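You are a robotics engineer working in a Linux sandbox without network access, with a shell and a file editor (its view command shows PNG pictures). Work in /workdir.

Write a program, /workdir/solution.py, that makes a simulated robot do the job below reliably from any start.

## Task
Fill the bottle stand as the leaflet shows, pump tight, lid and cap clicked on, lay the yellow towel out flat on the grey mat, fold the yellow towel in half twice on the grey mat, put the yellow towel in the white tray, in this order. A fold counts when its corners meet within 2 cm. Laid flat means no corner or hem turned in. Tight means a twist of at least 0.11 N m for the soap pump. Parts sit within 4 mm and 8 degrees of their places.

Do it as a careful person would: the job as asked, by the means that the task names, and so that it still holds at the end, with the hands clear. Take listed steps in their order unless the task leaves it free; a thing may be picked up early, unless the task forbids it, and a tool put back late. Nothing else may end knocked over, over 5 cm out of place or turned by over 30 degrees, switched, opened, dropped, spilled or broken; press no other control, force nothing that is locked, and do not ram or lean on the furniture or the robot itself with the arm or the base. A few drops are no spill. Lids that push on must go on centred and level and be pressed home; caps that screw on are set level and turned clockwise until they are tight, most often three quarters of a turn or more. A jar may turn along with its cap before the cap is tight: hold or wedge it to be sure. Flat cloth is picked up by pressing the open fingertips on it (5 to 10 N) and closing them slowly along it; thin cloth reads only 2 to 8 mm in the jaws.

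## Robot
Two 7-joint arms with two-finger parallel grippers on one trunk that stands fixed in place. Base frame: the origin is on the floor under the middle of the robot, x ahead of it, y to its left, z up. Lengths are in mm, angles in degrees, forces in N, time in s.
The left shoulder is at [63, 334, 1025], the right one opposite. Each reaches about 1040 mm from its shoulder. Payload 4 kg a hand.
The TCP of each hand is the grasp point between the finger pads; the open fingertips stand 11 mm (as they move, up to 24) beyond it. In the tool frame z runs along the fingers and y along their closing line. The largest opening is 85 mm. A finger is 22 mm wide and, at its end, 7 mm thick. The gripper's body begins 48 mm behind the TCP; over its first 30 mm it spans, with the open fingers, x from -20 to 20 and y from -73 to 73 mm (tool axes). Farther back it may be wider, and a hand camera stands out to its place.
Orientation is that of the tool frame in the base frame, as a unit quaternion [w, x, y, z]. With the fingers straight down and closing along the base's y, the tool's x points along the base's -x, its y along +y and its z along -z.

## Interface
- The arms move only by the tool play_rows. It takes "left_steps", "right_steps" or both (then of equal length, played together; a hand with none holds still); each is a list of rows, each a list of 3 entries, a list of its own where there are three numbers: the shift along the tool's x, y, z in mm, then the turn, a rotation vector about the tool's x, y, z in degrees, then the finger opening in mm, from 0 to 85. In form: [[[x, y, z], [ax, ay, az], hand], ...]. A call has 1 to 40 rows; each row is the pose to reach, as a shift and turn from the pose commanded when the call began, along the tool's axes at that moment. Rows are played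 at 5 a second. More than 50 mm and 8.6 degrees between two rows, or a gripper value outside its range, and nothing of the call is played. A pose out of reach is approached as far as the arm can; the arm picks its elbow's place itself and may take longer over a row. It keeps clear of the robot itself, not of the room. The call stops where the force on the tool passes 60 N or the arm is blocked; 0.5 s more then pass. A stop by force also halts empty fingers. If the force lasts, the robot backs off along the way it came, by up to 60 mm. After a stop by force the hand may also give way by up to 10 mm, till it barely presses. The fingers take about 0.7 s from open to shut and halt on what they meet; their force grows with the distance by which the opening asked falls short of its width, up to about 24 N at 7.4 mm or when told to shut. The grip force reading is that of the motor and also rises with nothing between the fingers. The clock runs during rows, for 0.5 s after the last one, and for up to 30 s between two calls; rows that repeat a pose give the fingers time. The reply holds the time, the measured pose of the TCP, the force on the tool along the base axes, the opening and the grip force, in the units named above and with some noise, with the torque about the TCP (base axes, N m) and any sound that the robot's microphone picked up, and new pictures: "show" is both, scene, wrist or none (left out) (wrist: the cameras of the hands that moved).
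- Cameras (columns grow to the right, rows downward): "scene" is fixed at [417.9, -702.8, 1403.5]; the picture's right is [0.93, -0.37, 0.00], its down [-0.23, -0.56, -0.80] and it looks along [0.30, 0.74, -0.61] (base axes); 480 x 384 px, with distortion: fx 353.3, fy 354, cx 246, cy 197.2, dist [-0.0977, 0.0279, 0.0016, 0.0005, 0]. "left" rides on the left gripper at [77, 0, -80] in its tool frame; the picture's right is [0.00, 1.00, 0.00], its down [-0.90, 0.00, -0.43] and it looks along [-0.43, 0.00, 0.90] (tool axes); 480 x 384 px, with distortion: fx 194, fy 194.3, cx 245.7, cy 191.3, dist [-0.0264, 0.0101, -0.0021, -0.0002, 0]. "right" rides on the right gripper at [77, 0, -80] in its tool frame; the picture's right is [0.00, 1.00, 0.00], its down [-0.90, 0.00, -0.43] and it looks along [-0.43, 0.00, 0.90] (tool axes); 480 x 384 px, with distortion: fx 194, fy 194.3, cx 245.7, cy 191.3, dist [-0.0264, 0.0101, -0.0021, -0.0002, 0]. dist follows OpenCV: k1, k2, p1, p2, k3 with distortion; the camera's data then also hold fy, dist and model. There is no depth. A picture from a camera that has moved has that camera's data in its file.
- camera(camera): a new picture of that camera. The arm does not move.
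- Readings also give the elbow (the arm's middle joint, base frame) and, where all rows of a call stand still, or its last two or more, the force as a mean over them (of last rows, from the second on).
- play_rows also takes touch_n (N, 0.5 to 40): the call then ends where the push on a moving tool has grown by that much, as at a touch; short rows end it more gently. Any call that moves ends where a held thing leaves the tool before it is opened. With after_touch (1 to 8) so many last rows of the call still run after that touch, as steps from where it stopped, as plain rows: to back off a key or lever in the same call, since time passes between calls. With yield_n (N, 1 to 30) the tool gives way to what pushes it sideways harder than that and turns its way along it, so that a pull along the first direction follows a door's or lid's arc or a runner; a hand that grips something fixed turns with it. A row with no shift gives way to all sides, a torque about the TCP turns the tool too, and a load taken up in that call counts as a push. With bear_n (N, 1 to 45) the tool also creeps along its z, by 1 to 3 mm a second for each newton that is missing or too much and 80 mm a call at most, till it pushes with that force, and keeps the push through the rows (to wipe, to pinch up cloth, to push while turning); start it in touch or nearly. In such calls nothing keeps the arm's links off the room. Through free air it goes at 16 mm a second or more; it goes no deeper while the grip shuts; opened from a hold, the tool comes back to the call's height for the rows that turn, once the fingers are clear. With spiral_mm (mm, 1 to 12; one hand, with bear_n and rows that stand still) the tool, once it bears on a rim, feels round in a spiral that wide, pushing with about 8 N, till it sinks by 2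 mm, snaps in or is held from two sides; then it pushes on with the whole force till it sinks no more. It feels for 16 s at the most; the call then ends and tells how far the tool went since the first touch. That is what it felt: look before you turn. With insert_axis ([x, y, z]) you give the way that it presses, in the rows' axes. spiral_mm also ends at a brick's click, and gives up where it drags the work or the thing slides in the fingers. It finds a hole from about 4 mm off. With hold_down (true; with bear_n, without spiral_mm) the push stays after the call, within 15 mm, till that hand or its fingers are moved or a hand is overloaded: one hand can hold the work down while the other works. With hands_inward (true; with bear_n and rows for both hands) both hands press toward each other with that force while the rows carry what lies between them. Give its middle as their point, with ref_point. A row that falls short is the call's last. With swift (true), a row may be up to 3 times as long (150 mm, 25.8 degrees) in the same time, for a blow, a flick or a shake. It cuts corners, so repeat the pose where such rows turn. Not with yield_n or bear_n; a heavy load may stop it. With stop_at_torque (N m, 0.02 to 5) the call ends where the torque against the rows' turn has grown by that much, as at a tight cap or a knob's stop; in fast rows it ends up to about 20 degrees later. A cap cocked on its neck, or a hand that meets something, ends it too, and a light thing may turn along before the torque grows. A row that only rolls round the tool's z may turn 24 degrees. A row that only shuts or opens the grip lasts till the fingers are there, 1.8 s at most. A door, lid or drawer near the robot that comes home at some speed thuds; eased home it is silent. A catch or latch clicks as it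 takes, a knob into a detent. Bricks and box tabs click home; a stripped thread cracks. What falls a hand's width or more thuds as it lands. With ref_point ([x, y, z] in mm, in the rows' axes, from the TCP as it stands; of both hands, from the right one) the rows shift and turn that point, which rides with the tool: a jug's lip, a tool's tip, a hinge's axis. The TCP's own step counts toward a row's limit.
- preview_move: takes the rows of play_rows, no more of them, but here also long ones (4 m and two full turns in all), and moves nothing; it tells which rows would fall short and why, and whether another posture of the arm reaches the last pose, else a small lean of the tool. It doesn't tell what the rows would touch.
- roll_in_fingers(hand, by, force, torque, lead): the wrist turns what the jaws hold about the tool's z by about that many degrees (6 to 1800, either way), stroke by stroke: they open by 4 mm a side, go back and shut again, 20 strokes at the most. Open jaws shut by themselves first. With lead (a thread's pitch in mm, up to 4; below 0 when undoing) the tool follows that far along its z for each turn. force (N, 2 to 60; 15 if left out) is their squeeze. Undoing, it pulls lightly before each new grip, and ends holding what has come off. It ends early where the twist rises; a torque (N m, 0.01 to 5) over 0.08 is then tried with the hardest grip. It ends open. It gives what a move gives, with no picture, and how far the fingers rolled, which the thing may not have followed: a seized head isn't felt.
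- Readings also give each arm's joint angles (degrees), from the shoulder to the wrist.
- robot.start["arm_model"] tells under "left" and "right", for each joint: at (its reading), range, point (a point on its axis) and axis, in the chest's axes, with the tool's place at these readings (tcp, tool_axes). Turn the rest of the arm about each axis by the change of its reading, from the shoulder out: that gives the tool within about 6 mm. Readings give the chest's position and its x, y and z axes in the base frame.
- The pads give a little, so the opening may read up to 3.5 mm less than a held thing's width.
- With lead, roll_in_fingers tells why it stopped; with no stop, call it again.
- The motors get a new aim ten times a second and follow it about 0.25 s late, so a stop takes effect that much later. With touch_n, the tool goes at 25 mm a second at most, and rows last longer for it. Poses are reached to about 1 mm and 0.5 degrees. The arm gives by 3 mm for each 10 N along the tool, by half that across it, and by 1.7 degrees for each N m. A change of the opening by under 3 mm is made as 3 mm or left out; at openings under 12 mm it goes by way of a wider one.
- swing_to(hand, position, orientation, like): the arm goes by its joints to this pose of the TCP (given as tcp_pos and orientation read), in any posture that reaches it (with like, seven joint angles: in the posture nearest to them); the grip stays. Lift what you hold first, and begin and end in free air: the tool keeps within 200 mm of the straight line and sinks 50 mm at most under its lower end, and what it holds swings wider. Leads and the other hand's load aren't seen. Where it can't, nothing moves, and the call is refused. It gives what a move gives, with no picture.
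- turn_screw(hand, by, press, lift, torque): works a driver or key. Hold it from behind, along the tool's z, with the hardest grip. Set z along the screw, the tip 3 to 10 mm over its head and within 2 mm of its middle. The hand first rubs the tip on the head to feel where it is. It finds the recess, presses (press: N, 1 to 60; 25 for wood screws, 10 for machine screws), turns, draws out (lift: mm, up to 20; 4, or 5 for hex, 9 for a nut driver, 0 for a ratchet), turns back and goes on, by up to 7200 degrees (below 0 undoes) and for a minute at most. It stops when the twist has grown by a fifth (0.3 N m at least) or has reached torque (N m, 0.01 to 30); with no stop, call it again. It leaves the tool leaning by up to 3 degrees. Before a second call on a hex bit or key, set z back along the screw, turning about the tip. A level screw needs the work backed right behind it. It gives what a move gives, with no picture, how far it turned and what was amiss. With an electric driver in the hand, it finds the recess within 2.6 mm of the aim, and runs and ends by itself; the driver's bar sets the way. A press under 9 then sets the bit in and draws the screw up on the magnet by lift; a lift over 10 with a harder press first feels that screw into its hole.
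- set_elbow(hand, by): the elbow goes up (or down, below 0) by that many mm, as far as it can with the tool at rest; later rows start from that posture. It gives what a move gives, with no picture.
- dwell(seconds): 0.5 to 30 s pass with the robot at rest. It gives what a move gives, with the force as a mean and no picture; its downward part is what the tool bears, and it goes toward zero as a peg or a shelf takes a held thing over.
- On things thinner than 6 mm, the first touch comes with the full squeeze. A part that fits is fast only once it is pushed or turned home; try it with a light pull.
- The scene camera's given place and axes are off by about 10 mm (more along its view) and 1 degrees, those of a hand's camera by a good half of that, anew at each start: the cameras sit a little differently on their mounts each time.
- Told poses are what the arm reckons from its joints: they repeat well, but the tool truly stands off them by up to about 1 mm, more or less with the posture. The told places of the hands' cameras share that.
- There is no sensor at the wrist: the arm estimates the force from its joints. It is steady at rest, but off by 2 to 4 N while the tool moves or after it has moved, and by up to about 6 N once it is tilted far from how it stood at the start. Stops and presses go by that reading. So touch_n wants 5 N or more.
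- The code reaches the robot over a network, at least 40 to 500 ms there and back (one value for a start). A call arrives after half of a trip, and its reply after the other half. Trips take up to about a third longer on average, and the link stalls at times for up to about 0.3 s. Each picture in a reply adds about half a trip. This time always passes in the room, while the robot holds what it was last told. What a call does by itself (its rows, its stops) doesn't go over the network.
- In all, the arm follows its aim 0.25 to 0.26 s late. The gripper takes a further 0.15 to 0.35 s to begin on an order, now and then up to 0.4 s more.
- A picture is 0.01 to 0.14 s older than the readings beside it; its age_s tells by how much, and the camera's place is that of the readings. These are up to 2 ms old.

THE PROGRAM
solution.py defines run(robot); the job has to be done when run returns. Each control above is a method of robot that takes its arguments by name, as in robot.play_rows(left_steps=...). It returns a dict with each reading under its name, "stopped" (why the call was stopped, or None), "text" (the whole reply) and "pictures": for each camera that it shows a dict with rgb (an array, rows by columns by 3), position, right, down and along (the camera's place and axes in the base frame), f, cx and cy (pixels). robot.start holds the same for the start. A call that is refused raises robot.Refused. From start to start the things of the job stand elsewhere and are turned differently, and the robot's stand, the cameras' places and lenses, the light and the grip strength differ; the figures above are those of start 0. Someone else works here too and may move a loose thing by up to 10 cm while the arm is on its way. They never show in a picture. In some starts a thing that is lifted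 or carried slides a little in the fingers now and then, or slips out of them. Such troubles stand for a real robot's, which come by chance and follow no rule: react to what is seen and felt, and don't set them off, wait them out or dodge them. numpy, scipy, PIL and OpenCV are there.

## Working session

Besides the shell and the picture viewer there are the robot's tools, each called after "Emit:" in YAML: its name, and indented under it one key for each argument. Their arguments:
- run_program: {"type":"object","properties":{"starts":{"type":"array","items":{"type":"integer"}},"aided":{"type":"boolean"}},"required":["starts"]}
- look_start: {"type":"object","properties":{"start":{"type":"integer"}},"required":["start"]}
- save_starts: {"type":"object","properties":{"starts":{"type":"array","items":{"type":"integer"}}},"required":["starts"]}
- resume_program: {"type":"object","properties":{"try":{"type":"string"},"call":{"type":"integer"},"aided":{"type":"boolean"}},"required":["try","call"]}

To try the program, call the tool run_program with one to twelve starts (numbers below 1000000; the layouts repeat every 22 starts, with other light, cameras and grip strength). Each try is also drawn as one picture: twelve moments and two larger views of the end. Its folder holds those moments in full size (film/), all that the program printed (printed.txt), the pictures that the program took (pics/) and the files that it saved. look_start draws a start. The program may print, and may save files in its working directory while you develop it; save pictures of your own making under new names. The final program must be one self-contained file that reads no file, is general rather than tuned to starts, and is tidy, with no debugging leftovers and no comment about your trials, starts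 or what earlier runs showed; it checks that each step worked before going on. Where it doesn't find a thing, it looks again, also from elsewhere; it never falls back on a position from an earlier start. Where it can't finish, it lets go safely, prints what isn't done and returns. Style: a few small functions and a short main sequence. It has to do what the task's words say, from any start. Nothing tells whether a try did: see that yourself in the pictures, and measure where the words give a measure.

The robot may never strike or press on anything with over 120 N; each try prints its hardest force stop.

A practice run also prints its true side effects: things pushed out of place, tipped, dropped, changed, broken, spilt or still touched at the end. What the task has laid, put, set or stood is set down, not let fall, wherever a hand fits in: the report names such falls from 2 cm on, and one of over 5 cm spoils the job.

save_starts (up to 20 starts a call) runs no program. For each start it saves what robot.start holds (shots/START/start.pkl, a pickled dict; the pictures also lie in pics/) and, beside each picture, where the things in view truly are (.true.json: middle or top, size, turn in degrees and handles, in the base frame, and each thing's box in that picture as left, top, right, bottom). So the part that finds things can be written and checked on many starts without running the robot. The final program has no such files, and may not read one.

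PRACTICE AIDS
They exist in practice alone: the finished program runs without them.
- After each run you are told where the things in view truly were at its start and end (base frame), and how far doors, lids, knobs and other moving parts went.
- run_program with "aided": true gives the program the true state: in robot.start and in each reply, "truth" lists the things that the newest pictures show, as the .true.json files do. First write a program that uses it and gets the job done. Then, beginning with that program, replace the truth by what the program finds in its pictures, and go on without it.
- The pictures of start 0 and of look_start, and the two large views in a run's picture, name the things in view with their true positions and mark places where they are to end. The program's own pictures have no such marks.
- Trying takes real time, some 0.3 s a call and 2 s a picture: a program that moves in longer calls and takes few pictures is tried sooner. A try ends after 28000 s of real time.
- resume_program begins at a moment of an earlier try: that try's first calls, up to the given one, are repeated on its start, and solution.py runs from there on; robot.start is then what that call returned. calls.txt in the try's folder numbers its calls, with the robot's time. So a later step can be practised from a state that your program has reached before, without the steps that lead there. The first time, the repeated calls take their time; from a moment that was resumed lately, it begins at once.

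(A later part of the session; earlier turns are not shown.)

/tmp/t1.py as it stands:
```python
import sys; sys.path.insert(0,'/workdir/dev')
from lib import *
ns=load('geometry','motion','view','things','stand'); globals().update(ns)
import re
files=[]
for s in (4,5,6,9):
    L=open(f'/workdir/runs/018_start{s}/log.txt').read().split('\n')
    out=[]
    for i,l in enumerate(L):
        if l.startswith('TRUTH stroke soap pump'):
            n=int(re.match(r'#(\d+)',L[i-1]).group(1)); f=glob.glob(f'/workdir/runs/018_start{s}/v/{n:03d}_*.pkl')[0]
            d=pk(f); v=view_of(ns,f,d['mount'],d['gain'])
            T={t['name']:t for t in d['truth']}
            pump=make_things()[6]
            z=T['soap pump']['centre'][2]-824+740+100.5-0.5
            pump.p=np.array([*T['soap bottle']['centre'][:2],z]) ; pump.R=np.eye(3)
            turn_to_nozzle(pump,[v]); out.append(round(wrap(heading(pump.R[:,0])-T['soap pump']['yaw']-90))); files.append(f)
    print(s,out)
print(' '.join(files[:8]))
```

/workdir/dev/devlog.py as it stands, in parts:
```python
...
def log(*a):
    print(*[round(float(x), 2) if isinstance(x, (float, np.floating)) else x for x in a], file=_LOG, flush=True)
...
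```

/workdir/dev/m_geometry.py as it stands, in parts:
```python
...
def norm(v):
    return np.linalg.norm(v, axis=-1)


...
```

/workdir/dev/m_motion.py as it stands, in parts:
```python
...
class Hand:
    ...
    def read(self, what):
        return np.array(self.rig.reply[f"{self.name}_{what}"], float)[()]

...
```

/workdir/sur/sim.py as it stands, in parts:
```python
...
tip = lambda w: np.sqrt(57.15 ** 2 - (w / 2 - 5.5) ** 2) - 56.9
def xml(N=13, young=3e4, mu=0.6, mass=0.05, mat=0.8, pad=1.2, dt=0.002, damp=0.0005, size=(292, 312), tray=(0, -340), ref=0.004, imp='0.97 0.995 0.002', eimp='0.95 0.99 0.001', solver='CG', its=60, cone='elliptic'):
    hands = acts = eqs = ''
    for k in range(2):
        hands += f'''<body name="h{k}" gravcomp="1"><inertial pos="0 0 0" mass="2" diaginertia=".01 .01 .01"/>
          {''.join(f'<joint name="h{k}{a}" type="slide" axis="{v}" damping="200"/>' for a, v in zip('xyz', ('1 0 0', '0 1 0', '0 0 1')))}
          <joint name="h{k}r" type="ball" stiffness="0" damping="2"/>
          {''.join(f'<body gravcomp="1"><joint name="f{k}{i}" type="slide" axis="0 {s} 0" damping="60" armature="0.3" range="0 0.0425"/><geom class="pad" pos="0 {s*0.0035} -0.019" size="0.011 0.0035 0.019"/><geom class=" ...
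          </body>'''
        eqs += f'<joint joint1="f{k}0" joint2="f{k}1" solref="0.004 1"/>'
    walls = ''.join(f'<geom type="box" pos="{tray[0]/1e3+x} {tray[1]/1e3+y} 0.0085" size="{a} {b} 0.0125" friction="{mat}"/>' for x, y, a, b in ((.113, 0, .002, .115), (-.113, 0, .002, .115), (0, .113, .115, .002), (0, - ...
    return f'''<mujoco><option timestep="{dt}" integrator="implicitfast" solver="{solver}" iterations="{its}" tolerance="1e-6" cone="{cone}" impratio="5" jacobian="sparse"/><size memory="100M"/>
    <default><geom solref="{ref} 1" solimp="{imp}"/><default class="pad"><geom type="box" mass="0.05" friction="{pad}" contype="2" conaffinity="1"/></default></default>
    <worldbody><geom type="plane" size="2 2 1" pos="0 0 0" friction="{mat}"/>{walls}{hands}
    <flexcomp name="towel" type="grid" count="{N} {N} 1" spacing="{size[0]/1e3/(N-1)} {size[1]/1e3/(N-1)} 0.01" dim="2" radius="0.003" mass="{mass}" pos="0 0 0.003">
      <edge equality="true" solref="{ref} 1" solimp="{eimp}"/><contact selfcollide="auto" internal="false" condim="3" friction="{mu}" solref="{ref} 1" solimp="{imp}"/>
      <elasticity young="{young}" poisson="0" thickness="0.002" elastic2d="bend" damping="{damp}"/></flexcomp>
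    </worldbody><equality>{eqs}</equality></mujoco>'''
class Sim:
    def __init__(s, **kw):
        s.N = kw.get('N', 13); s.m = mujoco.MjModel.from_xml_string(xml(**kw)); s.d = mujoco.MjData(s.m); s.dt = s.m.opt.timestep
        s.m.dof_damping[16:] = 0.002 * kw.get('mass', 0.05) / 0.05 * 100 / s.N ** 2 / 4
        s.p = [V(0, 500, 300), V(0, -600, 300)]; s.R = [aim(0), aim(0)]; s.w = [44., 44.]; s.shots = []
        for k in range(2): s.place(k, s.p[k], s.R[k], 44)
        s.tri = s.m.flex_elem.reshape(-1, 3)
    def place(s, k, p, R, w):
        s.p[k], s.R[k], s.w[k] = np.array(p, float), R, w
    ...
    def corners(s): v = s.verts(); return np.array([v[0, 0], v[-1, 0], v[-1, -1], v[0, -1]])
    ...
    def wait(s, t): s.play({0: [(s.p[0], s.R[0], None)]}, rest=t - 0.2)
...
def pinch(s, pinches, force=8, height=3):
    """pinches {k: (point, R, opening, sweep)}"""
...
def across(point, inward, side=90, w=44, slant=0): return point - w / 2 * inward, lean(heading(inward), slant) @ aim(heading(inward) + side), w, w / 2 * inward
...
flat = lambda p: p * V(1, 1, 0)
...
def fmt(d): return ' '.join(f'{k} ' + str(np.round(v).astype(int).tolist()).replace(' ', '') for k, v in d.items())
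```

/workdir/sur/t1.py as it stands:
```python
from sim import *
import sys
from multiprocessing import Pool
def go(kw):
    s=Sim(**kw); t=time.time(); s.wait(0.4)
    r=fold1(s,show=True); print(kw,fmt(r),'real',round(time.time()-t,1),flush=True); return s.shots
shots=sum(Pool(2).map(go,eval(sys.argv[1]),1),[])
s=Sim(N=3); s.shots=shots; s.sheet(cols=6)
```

View /workdir/viz/s.png

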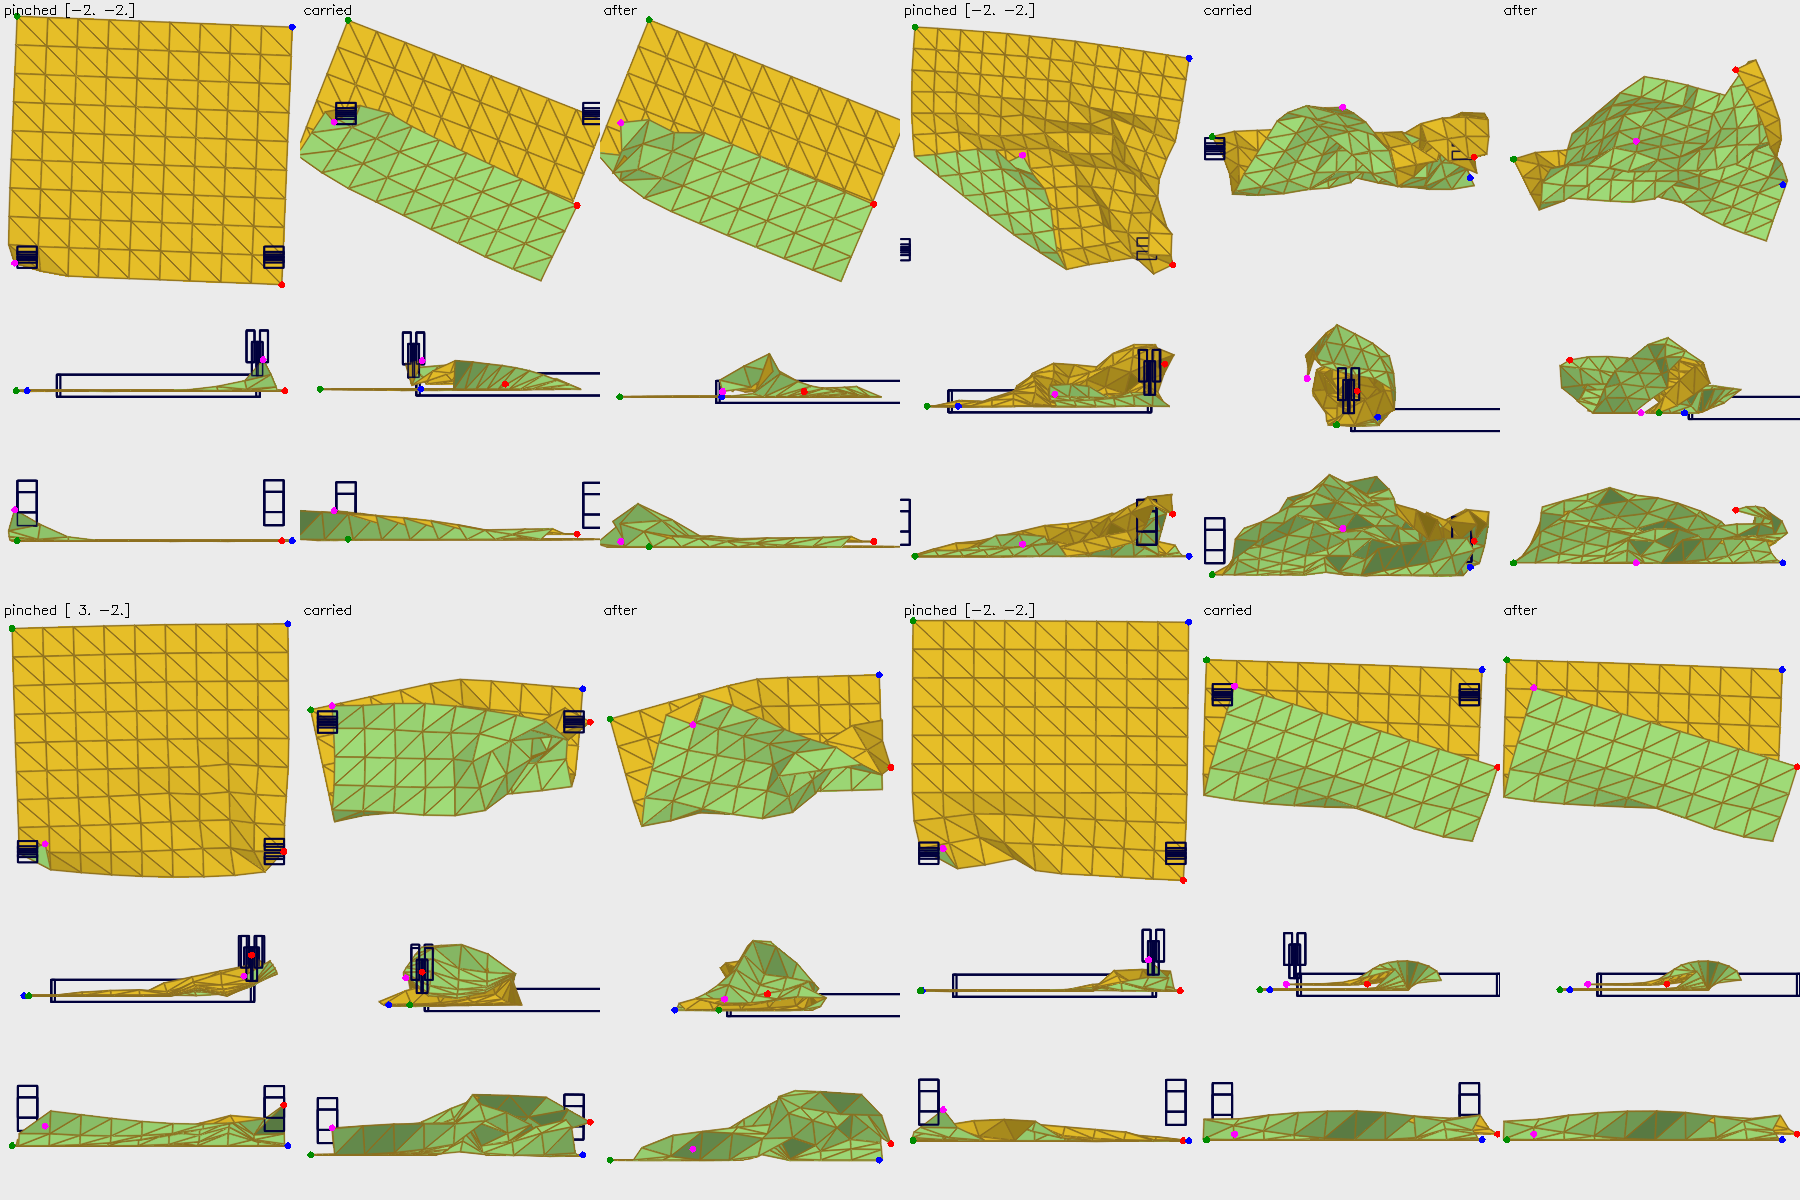

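```bash
cd /workdir; python3 - <<'E'
import json,numpy as np
for st in (0,8,3,14,16,5,21,2,7,18):
    for l in open(f'runs/021_start{st}/log.txt'):
        if l[:3]=='F1 ':
            b=np.array(json.loads(l[3:])['before'])[:,:2]; n=lambda i,j:round(np.linalg.norm(b[i]-b[j]))
            print(st,(n(0,1),n(2,3),n(0,2),n(1,3)),(n(0,3),n(1,2)),end=' | ')
E
echo; cd sur; timeout 550 python3 t1.py "[dict(N=10,mass=1,young=6e5,imp='0.9 0.97 0.002'),dict(N=13,mass=1,young=6e5,imp='0.9 0.97 0.002'),dict(N=10,mass=1,young=2e5,imp='0.9 0.97 0.002',cone='pyramidal'),dict(N=13,mass=1,young=2e5,imp='0.9 0.97 0.002',cone='pyramidal')]"
```

```text
0 (310, 297, 289, 290) (429, 411) | 0 (285, 297, 315, 307) (427, 424) | 8 (296, 289, 306, 310) (426, 424) | 8 (310, 315, 291, 280) (419, 427) | 3 (311, 301, 290, 292) (432, 413) | 3 (310, 317, 284, 295) (424, 429) | 14 (293, 289, 307, 312) (422, 428) | 16 (314, 313, 291, 290) (432, 423) | 16 (304, 318, 289, 294) (423, 429) | 5 (318, 313, 292, 288) (432, 425) | 5 (306, 318, 293, 292) (427, 428) | 21 (289, 291, 309, 307) (433, 412) | 2 (308, 318, 290, 291) (430, 424) | 7 (313, 308, 290, 287) (435, 412) | 7 (304, 311, 290, 280) (429, 409) | 18 (291, 286, 314, 301) (434, 409) | 
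{'N': 10, 'mass': 1, 'young': 600000.0, 'imp': '0.9 0.97 0.002'} w [-2,-2] pinched [[2,0,2],[9,0,3]] carried [[-292,0,0],[-292,0,0]] after [[-292,0,0],[-292,0,0]] top 6 real 4.8
{'N': 13, 'mass': 1, 'young': 600000.0, 'imp': '0.9 0.97 0.002'} w [5,-2] pinched [[32,4,27],[24,-10,3]] carried [[-187,-9,11],[-264,-58,0]] after [[-191,-7,8],[-250,-55,0]] top 44 real 9.6
{'N': 10, 'mass': 1, 'young': 200000.0, 'imp': '0.9 0.97 0.002', 'cone': 'pyramidal'} w [-2,-2] pinched [[1,0,3],[2,0,3]] carried [[-292,1,0],[-292,1,0]] after [[-292,1,0],[-292,1,0]] top 6 real 5.4
{'N': 13, 'mass': 1, 'young': 200000.0, 'imp': '0.9 0.97 0.002', 'cone': 'pyramidal'} w [-2,-2] pinched [[23,0,3],[30,-5,3]] carried [[-292,3,-1],[-271,-5,0]] after [[-292,3,0],[-271,-4,0]] top 24 real 8.3
```

View /workdir/viz/s.png

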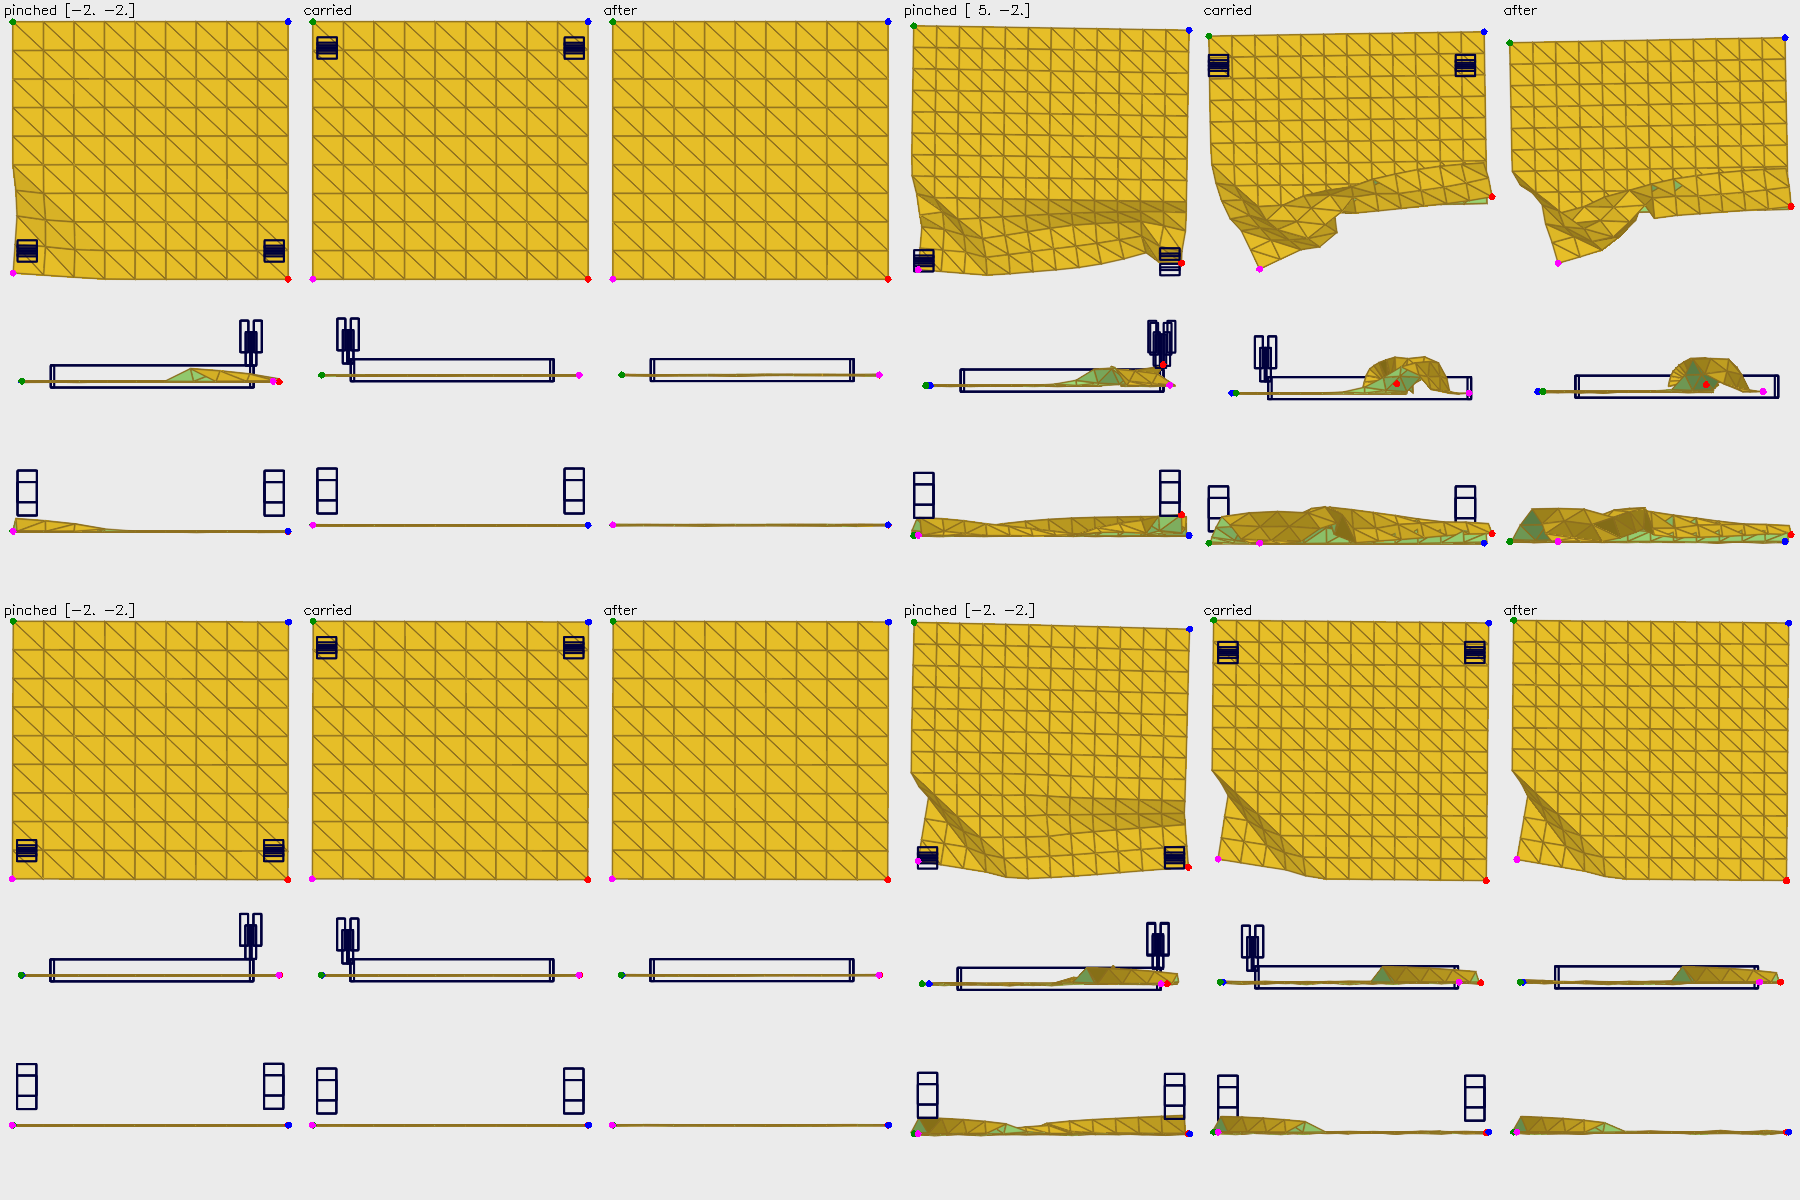

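```bash
cd /workdir/sur && python3 - <<'E'
t=open('sim.py').read()
a=t.index("    return f'''<mujoco>"); b=t.index("class Sim:")
t=t[:a]+'''    i, j = np.indices((N, N)); P = np.stack([(i / (N - 1) - .5) * size[0], (j / (N - 1) - .5) * size[1], 0 * i + 3], -1).reshape(-1, 3) / 1e3; ix = i * N + j
    bodies = ''.join(f'<body name="v{k}" pos="{p[0]} {p[1]} {p[2]}"><inertial pos="0 0 0" mass="{mass / N / N}" diaginertia="1e-7 1e-7 1e-7"/><site name="s{k}"/>' + ''.join(f'<joint type="slide" axis="{v}"/>' for v in ('1 0 0', '0 1 0', '0 0 1')) + '</body>' for k, p in enumerate(P))
    tris, tend = [], ''
    for a in range(N - 1):
        for b in range(N - 1):
            q = ix[a, b], ix[a + 1, b], ix[a + 1, b + 1], ix[a, b + 1]; q = q if (a + b) % 2 == 0 or not criss else q[1:] + q[:1]
            tris += [q[0], q[1], q[2], q[0], q[2], q[3]]
            for u, v in ((0, 2), (1, 3)): tend += f'<spatial stiffness="{shear * mass}"><site site="s{q[u]}"/><site site="s{q[v]}"/></spatial>'
    for k, (u, v) in enumerate([*zip(ix[:-1].flat, ix[1:].flat), *zip(ix[:, :-1].flat, ix[:, 1:].flat)]):
        tend += f'<spatial name="t{k}"><site site="s{u}"/><site site="s{v}"/></spatial>'; eqs += f'<tendon tendon1="t{k}" solref="{ref} 1" solimp="{eimp}"/>'
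    return f\'\'\'<mujoco><option timestep="{dt}" integrator="implicitfast" solver="{solver}" iterations="{its}" tolerance="1e-6" cone="{cone}" impratio="{ratio}" jacobian="sparse"/><size memory="100M"/>
    <default><geom solref="{ref} 1" solimp="{imp}"/><default class="pad"><geom type="box" mass="0.05" friction="{pad}" contype="2" conaffinity="1"/></default></default>
    <worldbody><geom type="plane" size="2 2 1" pos="0 0 0" friction="{mat}"/>{walls}{hands}{bodies}</worldbody>
    <deformable><flex name="towel" dim="2" radius="0.003" body="{' '.join(f'v{k}' for k in range(N * N))}" vertex="{'0 0 0 ' * N * N}" element="{' '.join(map(str, tris))}">
      <contact selfcollide="auto" internal="false" condim="3" friction="{mu}" solref="{ref} 1" solimp="{imp}"/>
      <elasticity young="{young * mass}" poisson="0" thickness="0.002" elastic2d="bend" damping="{damp}"/></flex></deformable>
    <tendon>{tend}</tendon><equality>{eqs}</equality></mujoco>\'\'\'
'''+t[b:]
t=t.replace("young=3e4, mu=0.6, mass=0.05","young=2e5, shear=30, criss=0, ratio=5, mu=0.6, mass=0.3").replace("imp='0.97 0.995 0.002'","imp='0.9 0.97 0.002'").replace("kw.get('mass', 0.05) / 0.05","kw.get('mass', 0.3) / 0.05")
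open('sim.py','w').write(t)
E
cat > t2.py <<'E'
from sim import *
import sys
from multiprocessing import Pool
def go(seed):
    r=np.random.RandomState(seed); c=lambda *a:a[r.randint(len(a))]
    kw=dict(N=c(11,13,15),mass=c(.1,.2,.4,.8),young=c(3e4,1e5,3e5),shear=c(5,30),imp=c('0.9 0.95 0.002','0.95 0.99 0.003','0.8 0.99 0.006'),cone=c('elliptic','pyramidal'),ratio=c(1,5),mat=c(.4,.8),mu=c(.4,),pad=c(1.2,2.))
    s=Sim(**kw); t=time.time(); s.wait(0.4); a,d,c,b=flat(s.corners())
    w=pinch(s,{k:across(p+34*X,X) for k,p in enumerate((a+16*Y,b-16*Y))}); pc=s.corners()[[0,3]]-[a,b]
    print(*kw.values(),fmt(dict(w=w,p=pc)),round(time.time()-t),flush=True)
Pool(2).map(go,range(48),1)
E
timeout 550 python3 t2.py
```

```text
11 0.8 100000.0 5 0.95 0.99 0.003 pyramidal 5 0.4 0.4 1.2 w [5,4] p [[4,5,17],[10,-23,3]] 3
13 0.8 30000.0 5 0.95 0.99 0.003 pyramidal 5 0.8 0.4 1.2 w [-2,-2] p [[4,2,6],[17,0,3]] 3
11 0.8 100000.0 5 0.8 0.99 0.006 pyramidal 1 0.8 0.4 1.2 w [-2,-2] p [[19,21,32],[19,-10,36]] 2
15 0.1 100000.0 30 0.9 0.95 0.002 elliptic 1 0.8 0.4 2.0 w [-2,-1] p [[33,8,33],[17,-10,31]] 4
15 0.4 100000.0 30 0.9 0.95 0.002 pyramidal 1 0.4 0.4 2.0 w [-1,-2] p [[24,3,38],[14,-4,14]] 4
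15 0.8 100000.0 5 0.8 0.99 0.006 elliptic 5 0.4 0.4 1.2 w [1,-2] p [[34,13,31],[20,-12,30]] 4
11 0.2 300000.0 30 0.9 0.95 0.002 pyramidal 1 0.8 0.4 1.2 w [-2,-2] p [[7,1,3],[8,-1,3]] 2
15 0.2 30000.0 5 0.95 0.99 0.003 pyramidal 1 0.4 0.4 1.2 w [2,2] p [[33,21,22],[34,15,29]] 5
11 0.2 100000.0 30 0.8 0.99 0.006 elliptic 5 0.4 0.4 2.0 w [-2,-2] p [[5,1,9],[14,-7,36]] 2
15 0.1 300000.0 30 0.8 0.99 0.006 elliptic 5 0.4 0.4 2.0 w [-2,-2] p [[19,8,28],[23,-10,28]] 4
13 0.2 30000.0 30 0.9 0.95 0.002 pyramidal 5 0.4 0.4 2.0 w [-1,-2] p [[32,15,21],[8,-3,14]] 4
13 0.8 30000.0 30 0.95 0.99 0.003 pyramidal 5 0.4 0.4 2.0 w [4,3] p [[23,3,37],[19,-6,34]] 4
15 0.2 100000.0 5 0.9 0.95 0.002 elliptic 1 0.8 0.4 1.2 w [-2,-2] p [[30,31,27],[19,-14,37]] 4
11 0.1 300000.0 30 0.95 0.99 0.003 elliptic 1 0.4 0.4 1.2 w [1,-2] p [[34,11,43],[17,-10,38]] 2
15 0.1 300000.0 5 0.8 0.99 0.006 elliptic 1 0.8 0.4 1.2 w [-1,-1] p [[24,2,37],[16,-8,10]] 4
11 0.2 30000.0 30 0.9 0.95 0.002 elliptic 5 0.8 0.4 2.0 w [-2,-2] p [[25,8,25],[15,-9,38]] 2
13 0.4 100000.0 30 0.95 0.99 0.003 pyramidal 1 0.8 0.4 2.0 w [-1,0] p [[9,9,14],[18,-20,3]] 3
13 0.8 300000.0 5 0.95 0.99 0.003 elliptic 5 0.4 0.4 2.0 w [-2,-2] p [[13,-3,3],[18,-2,3]] 3
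15 0.8 30000.0 30 0.8 0.99 0.006 pyramidal 1 0.4 0.4 1.2 w [0,0] p [[24,3,38],[24,-9,15]] 4
13 0.4 100000.0 5 0.9 0.95 0.002 pyramidal 1 0.4 0.4 2.0 w [-2,-2] p [[11,5,11],[12,1,12]] 3
13 0.8 30000.0 5 0.9 0.95 0.002 elliptic 1 0.8 0.4 1.2 w [-2,3] p [[5,12,3],[24,2,23]] 3
15 0.8 30000.0 5 0.95 0.99 0.003 elliptic 5 0.4 0.4 2.0 w [4,4] p [[34,2,38],[34,-1,37]] 5
13 0.1 30000.0 5 0.9 0.95 0.002 elliptic 1 0.8 0.4 1.2 w [-2,-2] p [[33,17,31],[18,-12,37]] 3
15 0.1 100000.0 5 0.9 0.95 0.002 pyramidal 5 0.4 0.4 2.0 w [-1,-1] p [[23,17,21],[13,-5,13]] 5
15 0.8 30000.0 30 0.95 0.99 0.003 pyramidal 5 0.4 0.4 2.0 w [3,2] p [[46,13,17],[25,-11,7]] 5
11 0.4 300000.0 30 0.95 0.99 0.003 elliptic 5 0.8 0.4 1.2 w [-2,2] p [[18,8,3],[24,-2,38]] 3
11 0.1 30000.0 5 0.95 0.99 0.003 elliptic 5 0.8 0.4 2.0 w [-2,-2] p [[13,10,41],[1,-2,3]] 2
13 0.4 300000.0 5 0.95 0.99 0.003 elliptic 5 0.8 0.4 1.2 w [1,4] p [[28,3,27],[34,-4,37]] 4
13 0.8 30000.0 30 0.8 0.99 0.006 elliptic 1 0.8 0.4 2.0 w [-2,1] p [[19,15,35],[19,-4,29]] 3
13 0.2 100000.0 5 0.9 0.95 0.002 elliptic 5 0.8 0.4 1.2 w [-2,-2] p [[25,5,28],[19,-9,33]] 3
13 0.2 100000.0 30 0.9 0.95 0.002 elliptic 5 0.4 0.4 2.0 w [-2,-2] p [[22,3,28],[26,-4,38]] 3
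15 0.8 30000.0 5 0.8 0.99 0.006 pyramidal 1 0.4 0.4 1.2 w [0,0] p [[30,10,4],[16,-5,12]] 4
13 0.4 30000.0 5 0.9 0.95 0.002 pyramidal 1 0.8 0.4 1.2 w [-2,-1] p [[25,11,28],[24,-2,35]] 3
11 0.8 30000.0 5 0.8 0.99 0.006 pyramidal 5 0.8 0.4 1.2 w [1,1] p [[17,15,37],[13,2,37]] 2
13 0.4 300000.0 30 0.8 0.99 0.006 pyramidal 1 0.8 0.4 2.0 w [-2,-2] p [[12,-1,12],[12,-3,3]] 2
13 0.8 30000.0 30 0.95 0.99 0.003 elliptic 5 0.4 0.4 2.0 w [4,-2] p [[34,11,23],[7,-6,3]] 3
13 0.4 300000.0 5 0.95 0.99 0.003 elliptic 1 0.4 0.4 2.0 w [3,4] p [[24,2,36],[22,-4,32]] 3
11 0.8 30000.0 30 0.8 0.99 0.006 elliptic 5 0.8 0.4 1.2 w [-2,-2] p [[15,8,38],[15,-7,38]] 2
13 0.8 100000.0 30 0.9 0.95 0.002 elliptic 1 0.8 0.4 2.0 w [-2,2] p [[21,5,3],[18,-9,32]] 2
13 0.2 100000.0 5 0.9 0.95 0.002 elliptic 5 0.8 0.4 1.2 w [-2,-2] p [[25,5,28],[19,-9,33]] 3
11 0.8 30000.0 5 0.9 0.95 0.002 pyramidal 5 0.8 0.4 2.0 w [-2,-2] p [[5,2,3],[13,1,3]] 2
15 0.8 100000.0 5 0.9 0.95 0.002 elliptic 5 0.4 0.4 2.0 w [3,3] p [[24,2,34],[26,-3,32]] 4
11 0.1 100000.0 30 0.8 0.99 0.006 elliptic 5 0.8 0.4 2.0 w [-2,-2] p [[5,1,10],[14,-7,36]] 2
15 0.8 30000.0 5 0.8 0.99 0.006 pyramidal 1 0.4 0.4 1.2 w [0,0] p [[30,10,4],[16,-5,12]] 4
11 0.8 100000.0 30 0.9 0.95 0.002 elliptic 5 0.8 0.4 1.2 w [2,-2] p [[17,9,38],[19,-5,34]] 2
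13 0.2 30000.0 5 0.8 0.99 0.006 pyramidal 1 0.8 0.4 2.0 w [-2,-2] p [[13,2,4],[13,-1,3]] 2
15 0.8 30000.0 5 0.95 0.99 0.003 pyramidal 5 0.4 0.4 2.0 w [3,3] p [[16,37,3],[25,-26,3]] 5
15 0.8 30000.0 5 0.9 0.95 0.002 pyramidal 5 0.4 0.4 2.0 w [2,2] p [[29,2,16],[26,-3,33]] 5/workdir/sur/sim.py:11: RuntimeWarning: invalid value encountered in sqrt
  tip = lambda w: np.sqrt(57.15 ** 2 - (w / 2 - 5.5) ** 2) - 56.9
WARNING: Nan, Inf or huge value in QACC at DOF 0. The simulation is unstable. Time = 2.6200.
```

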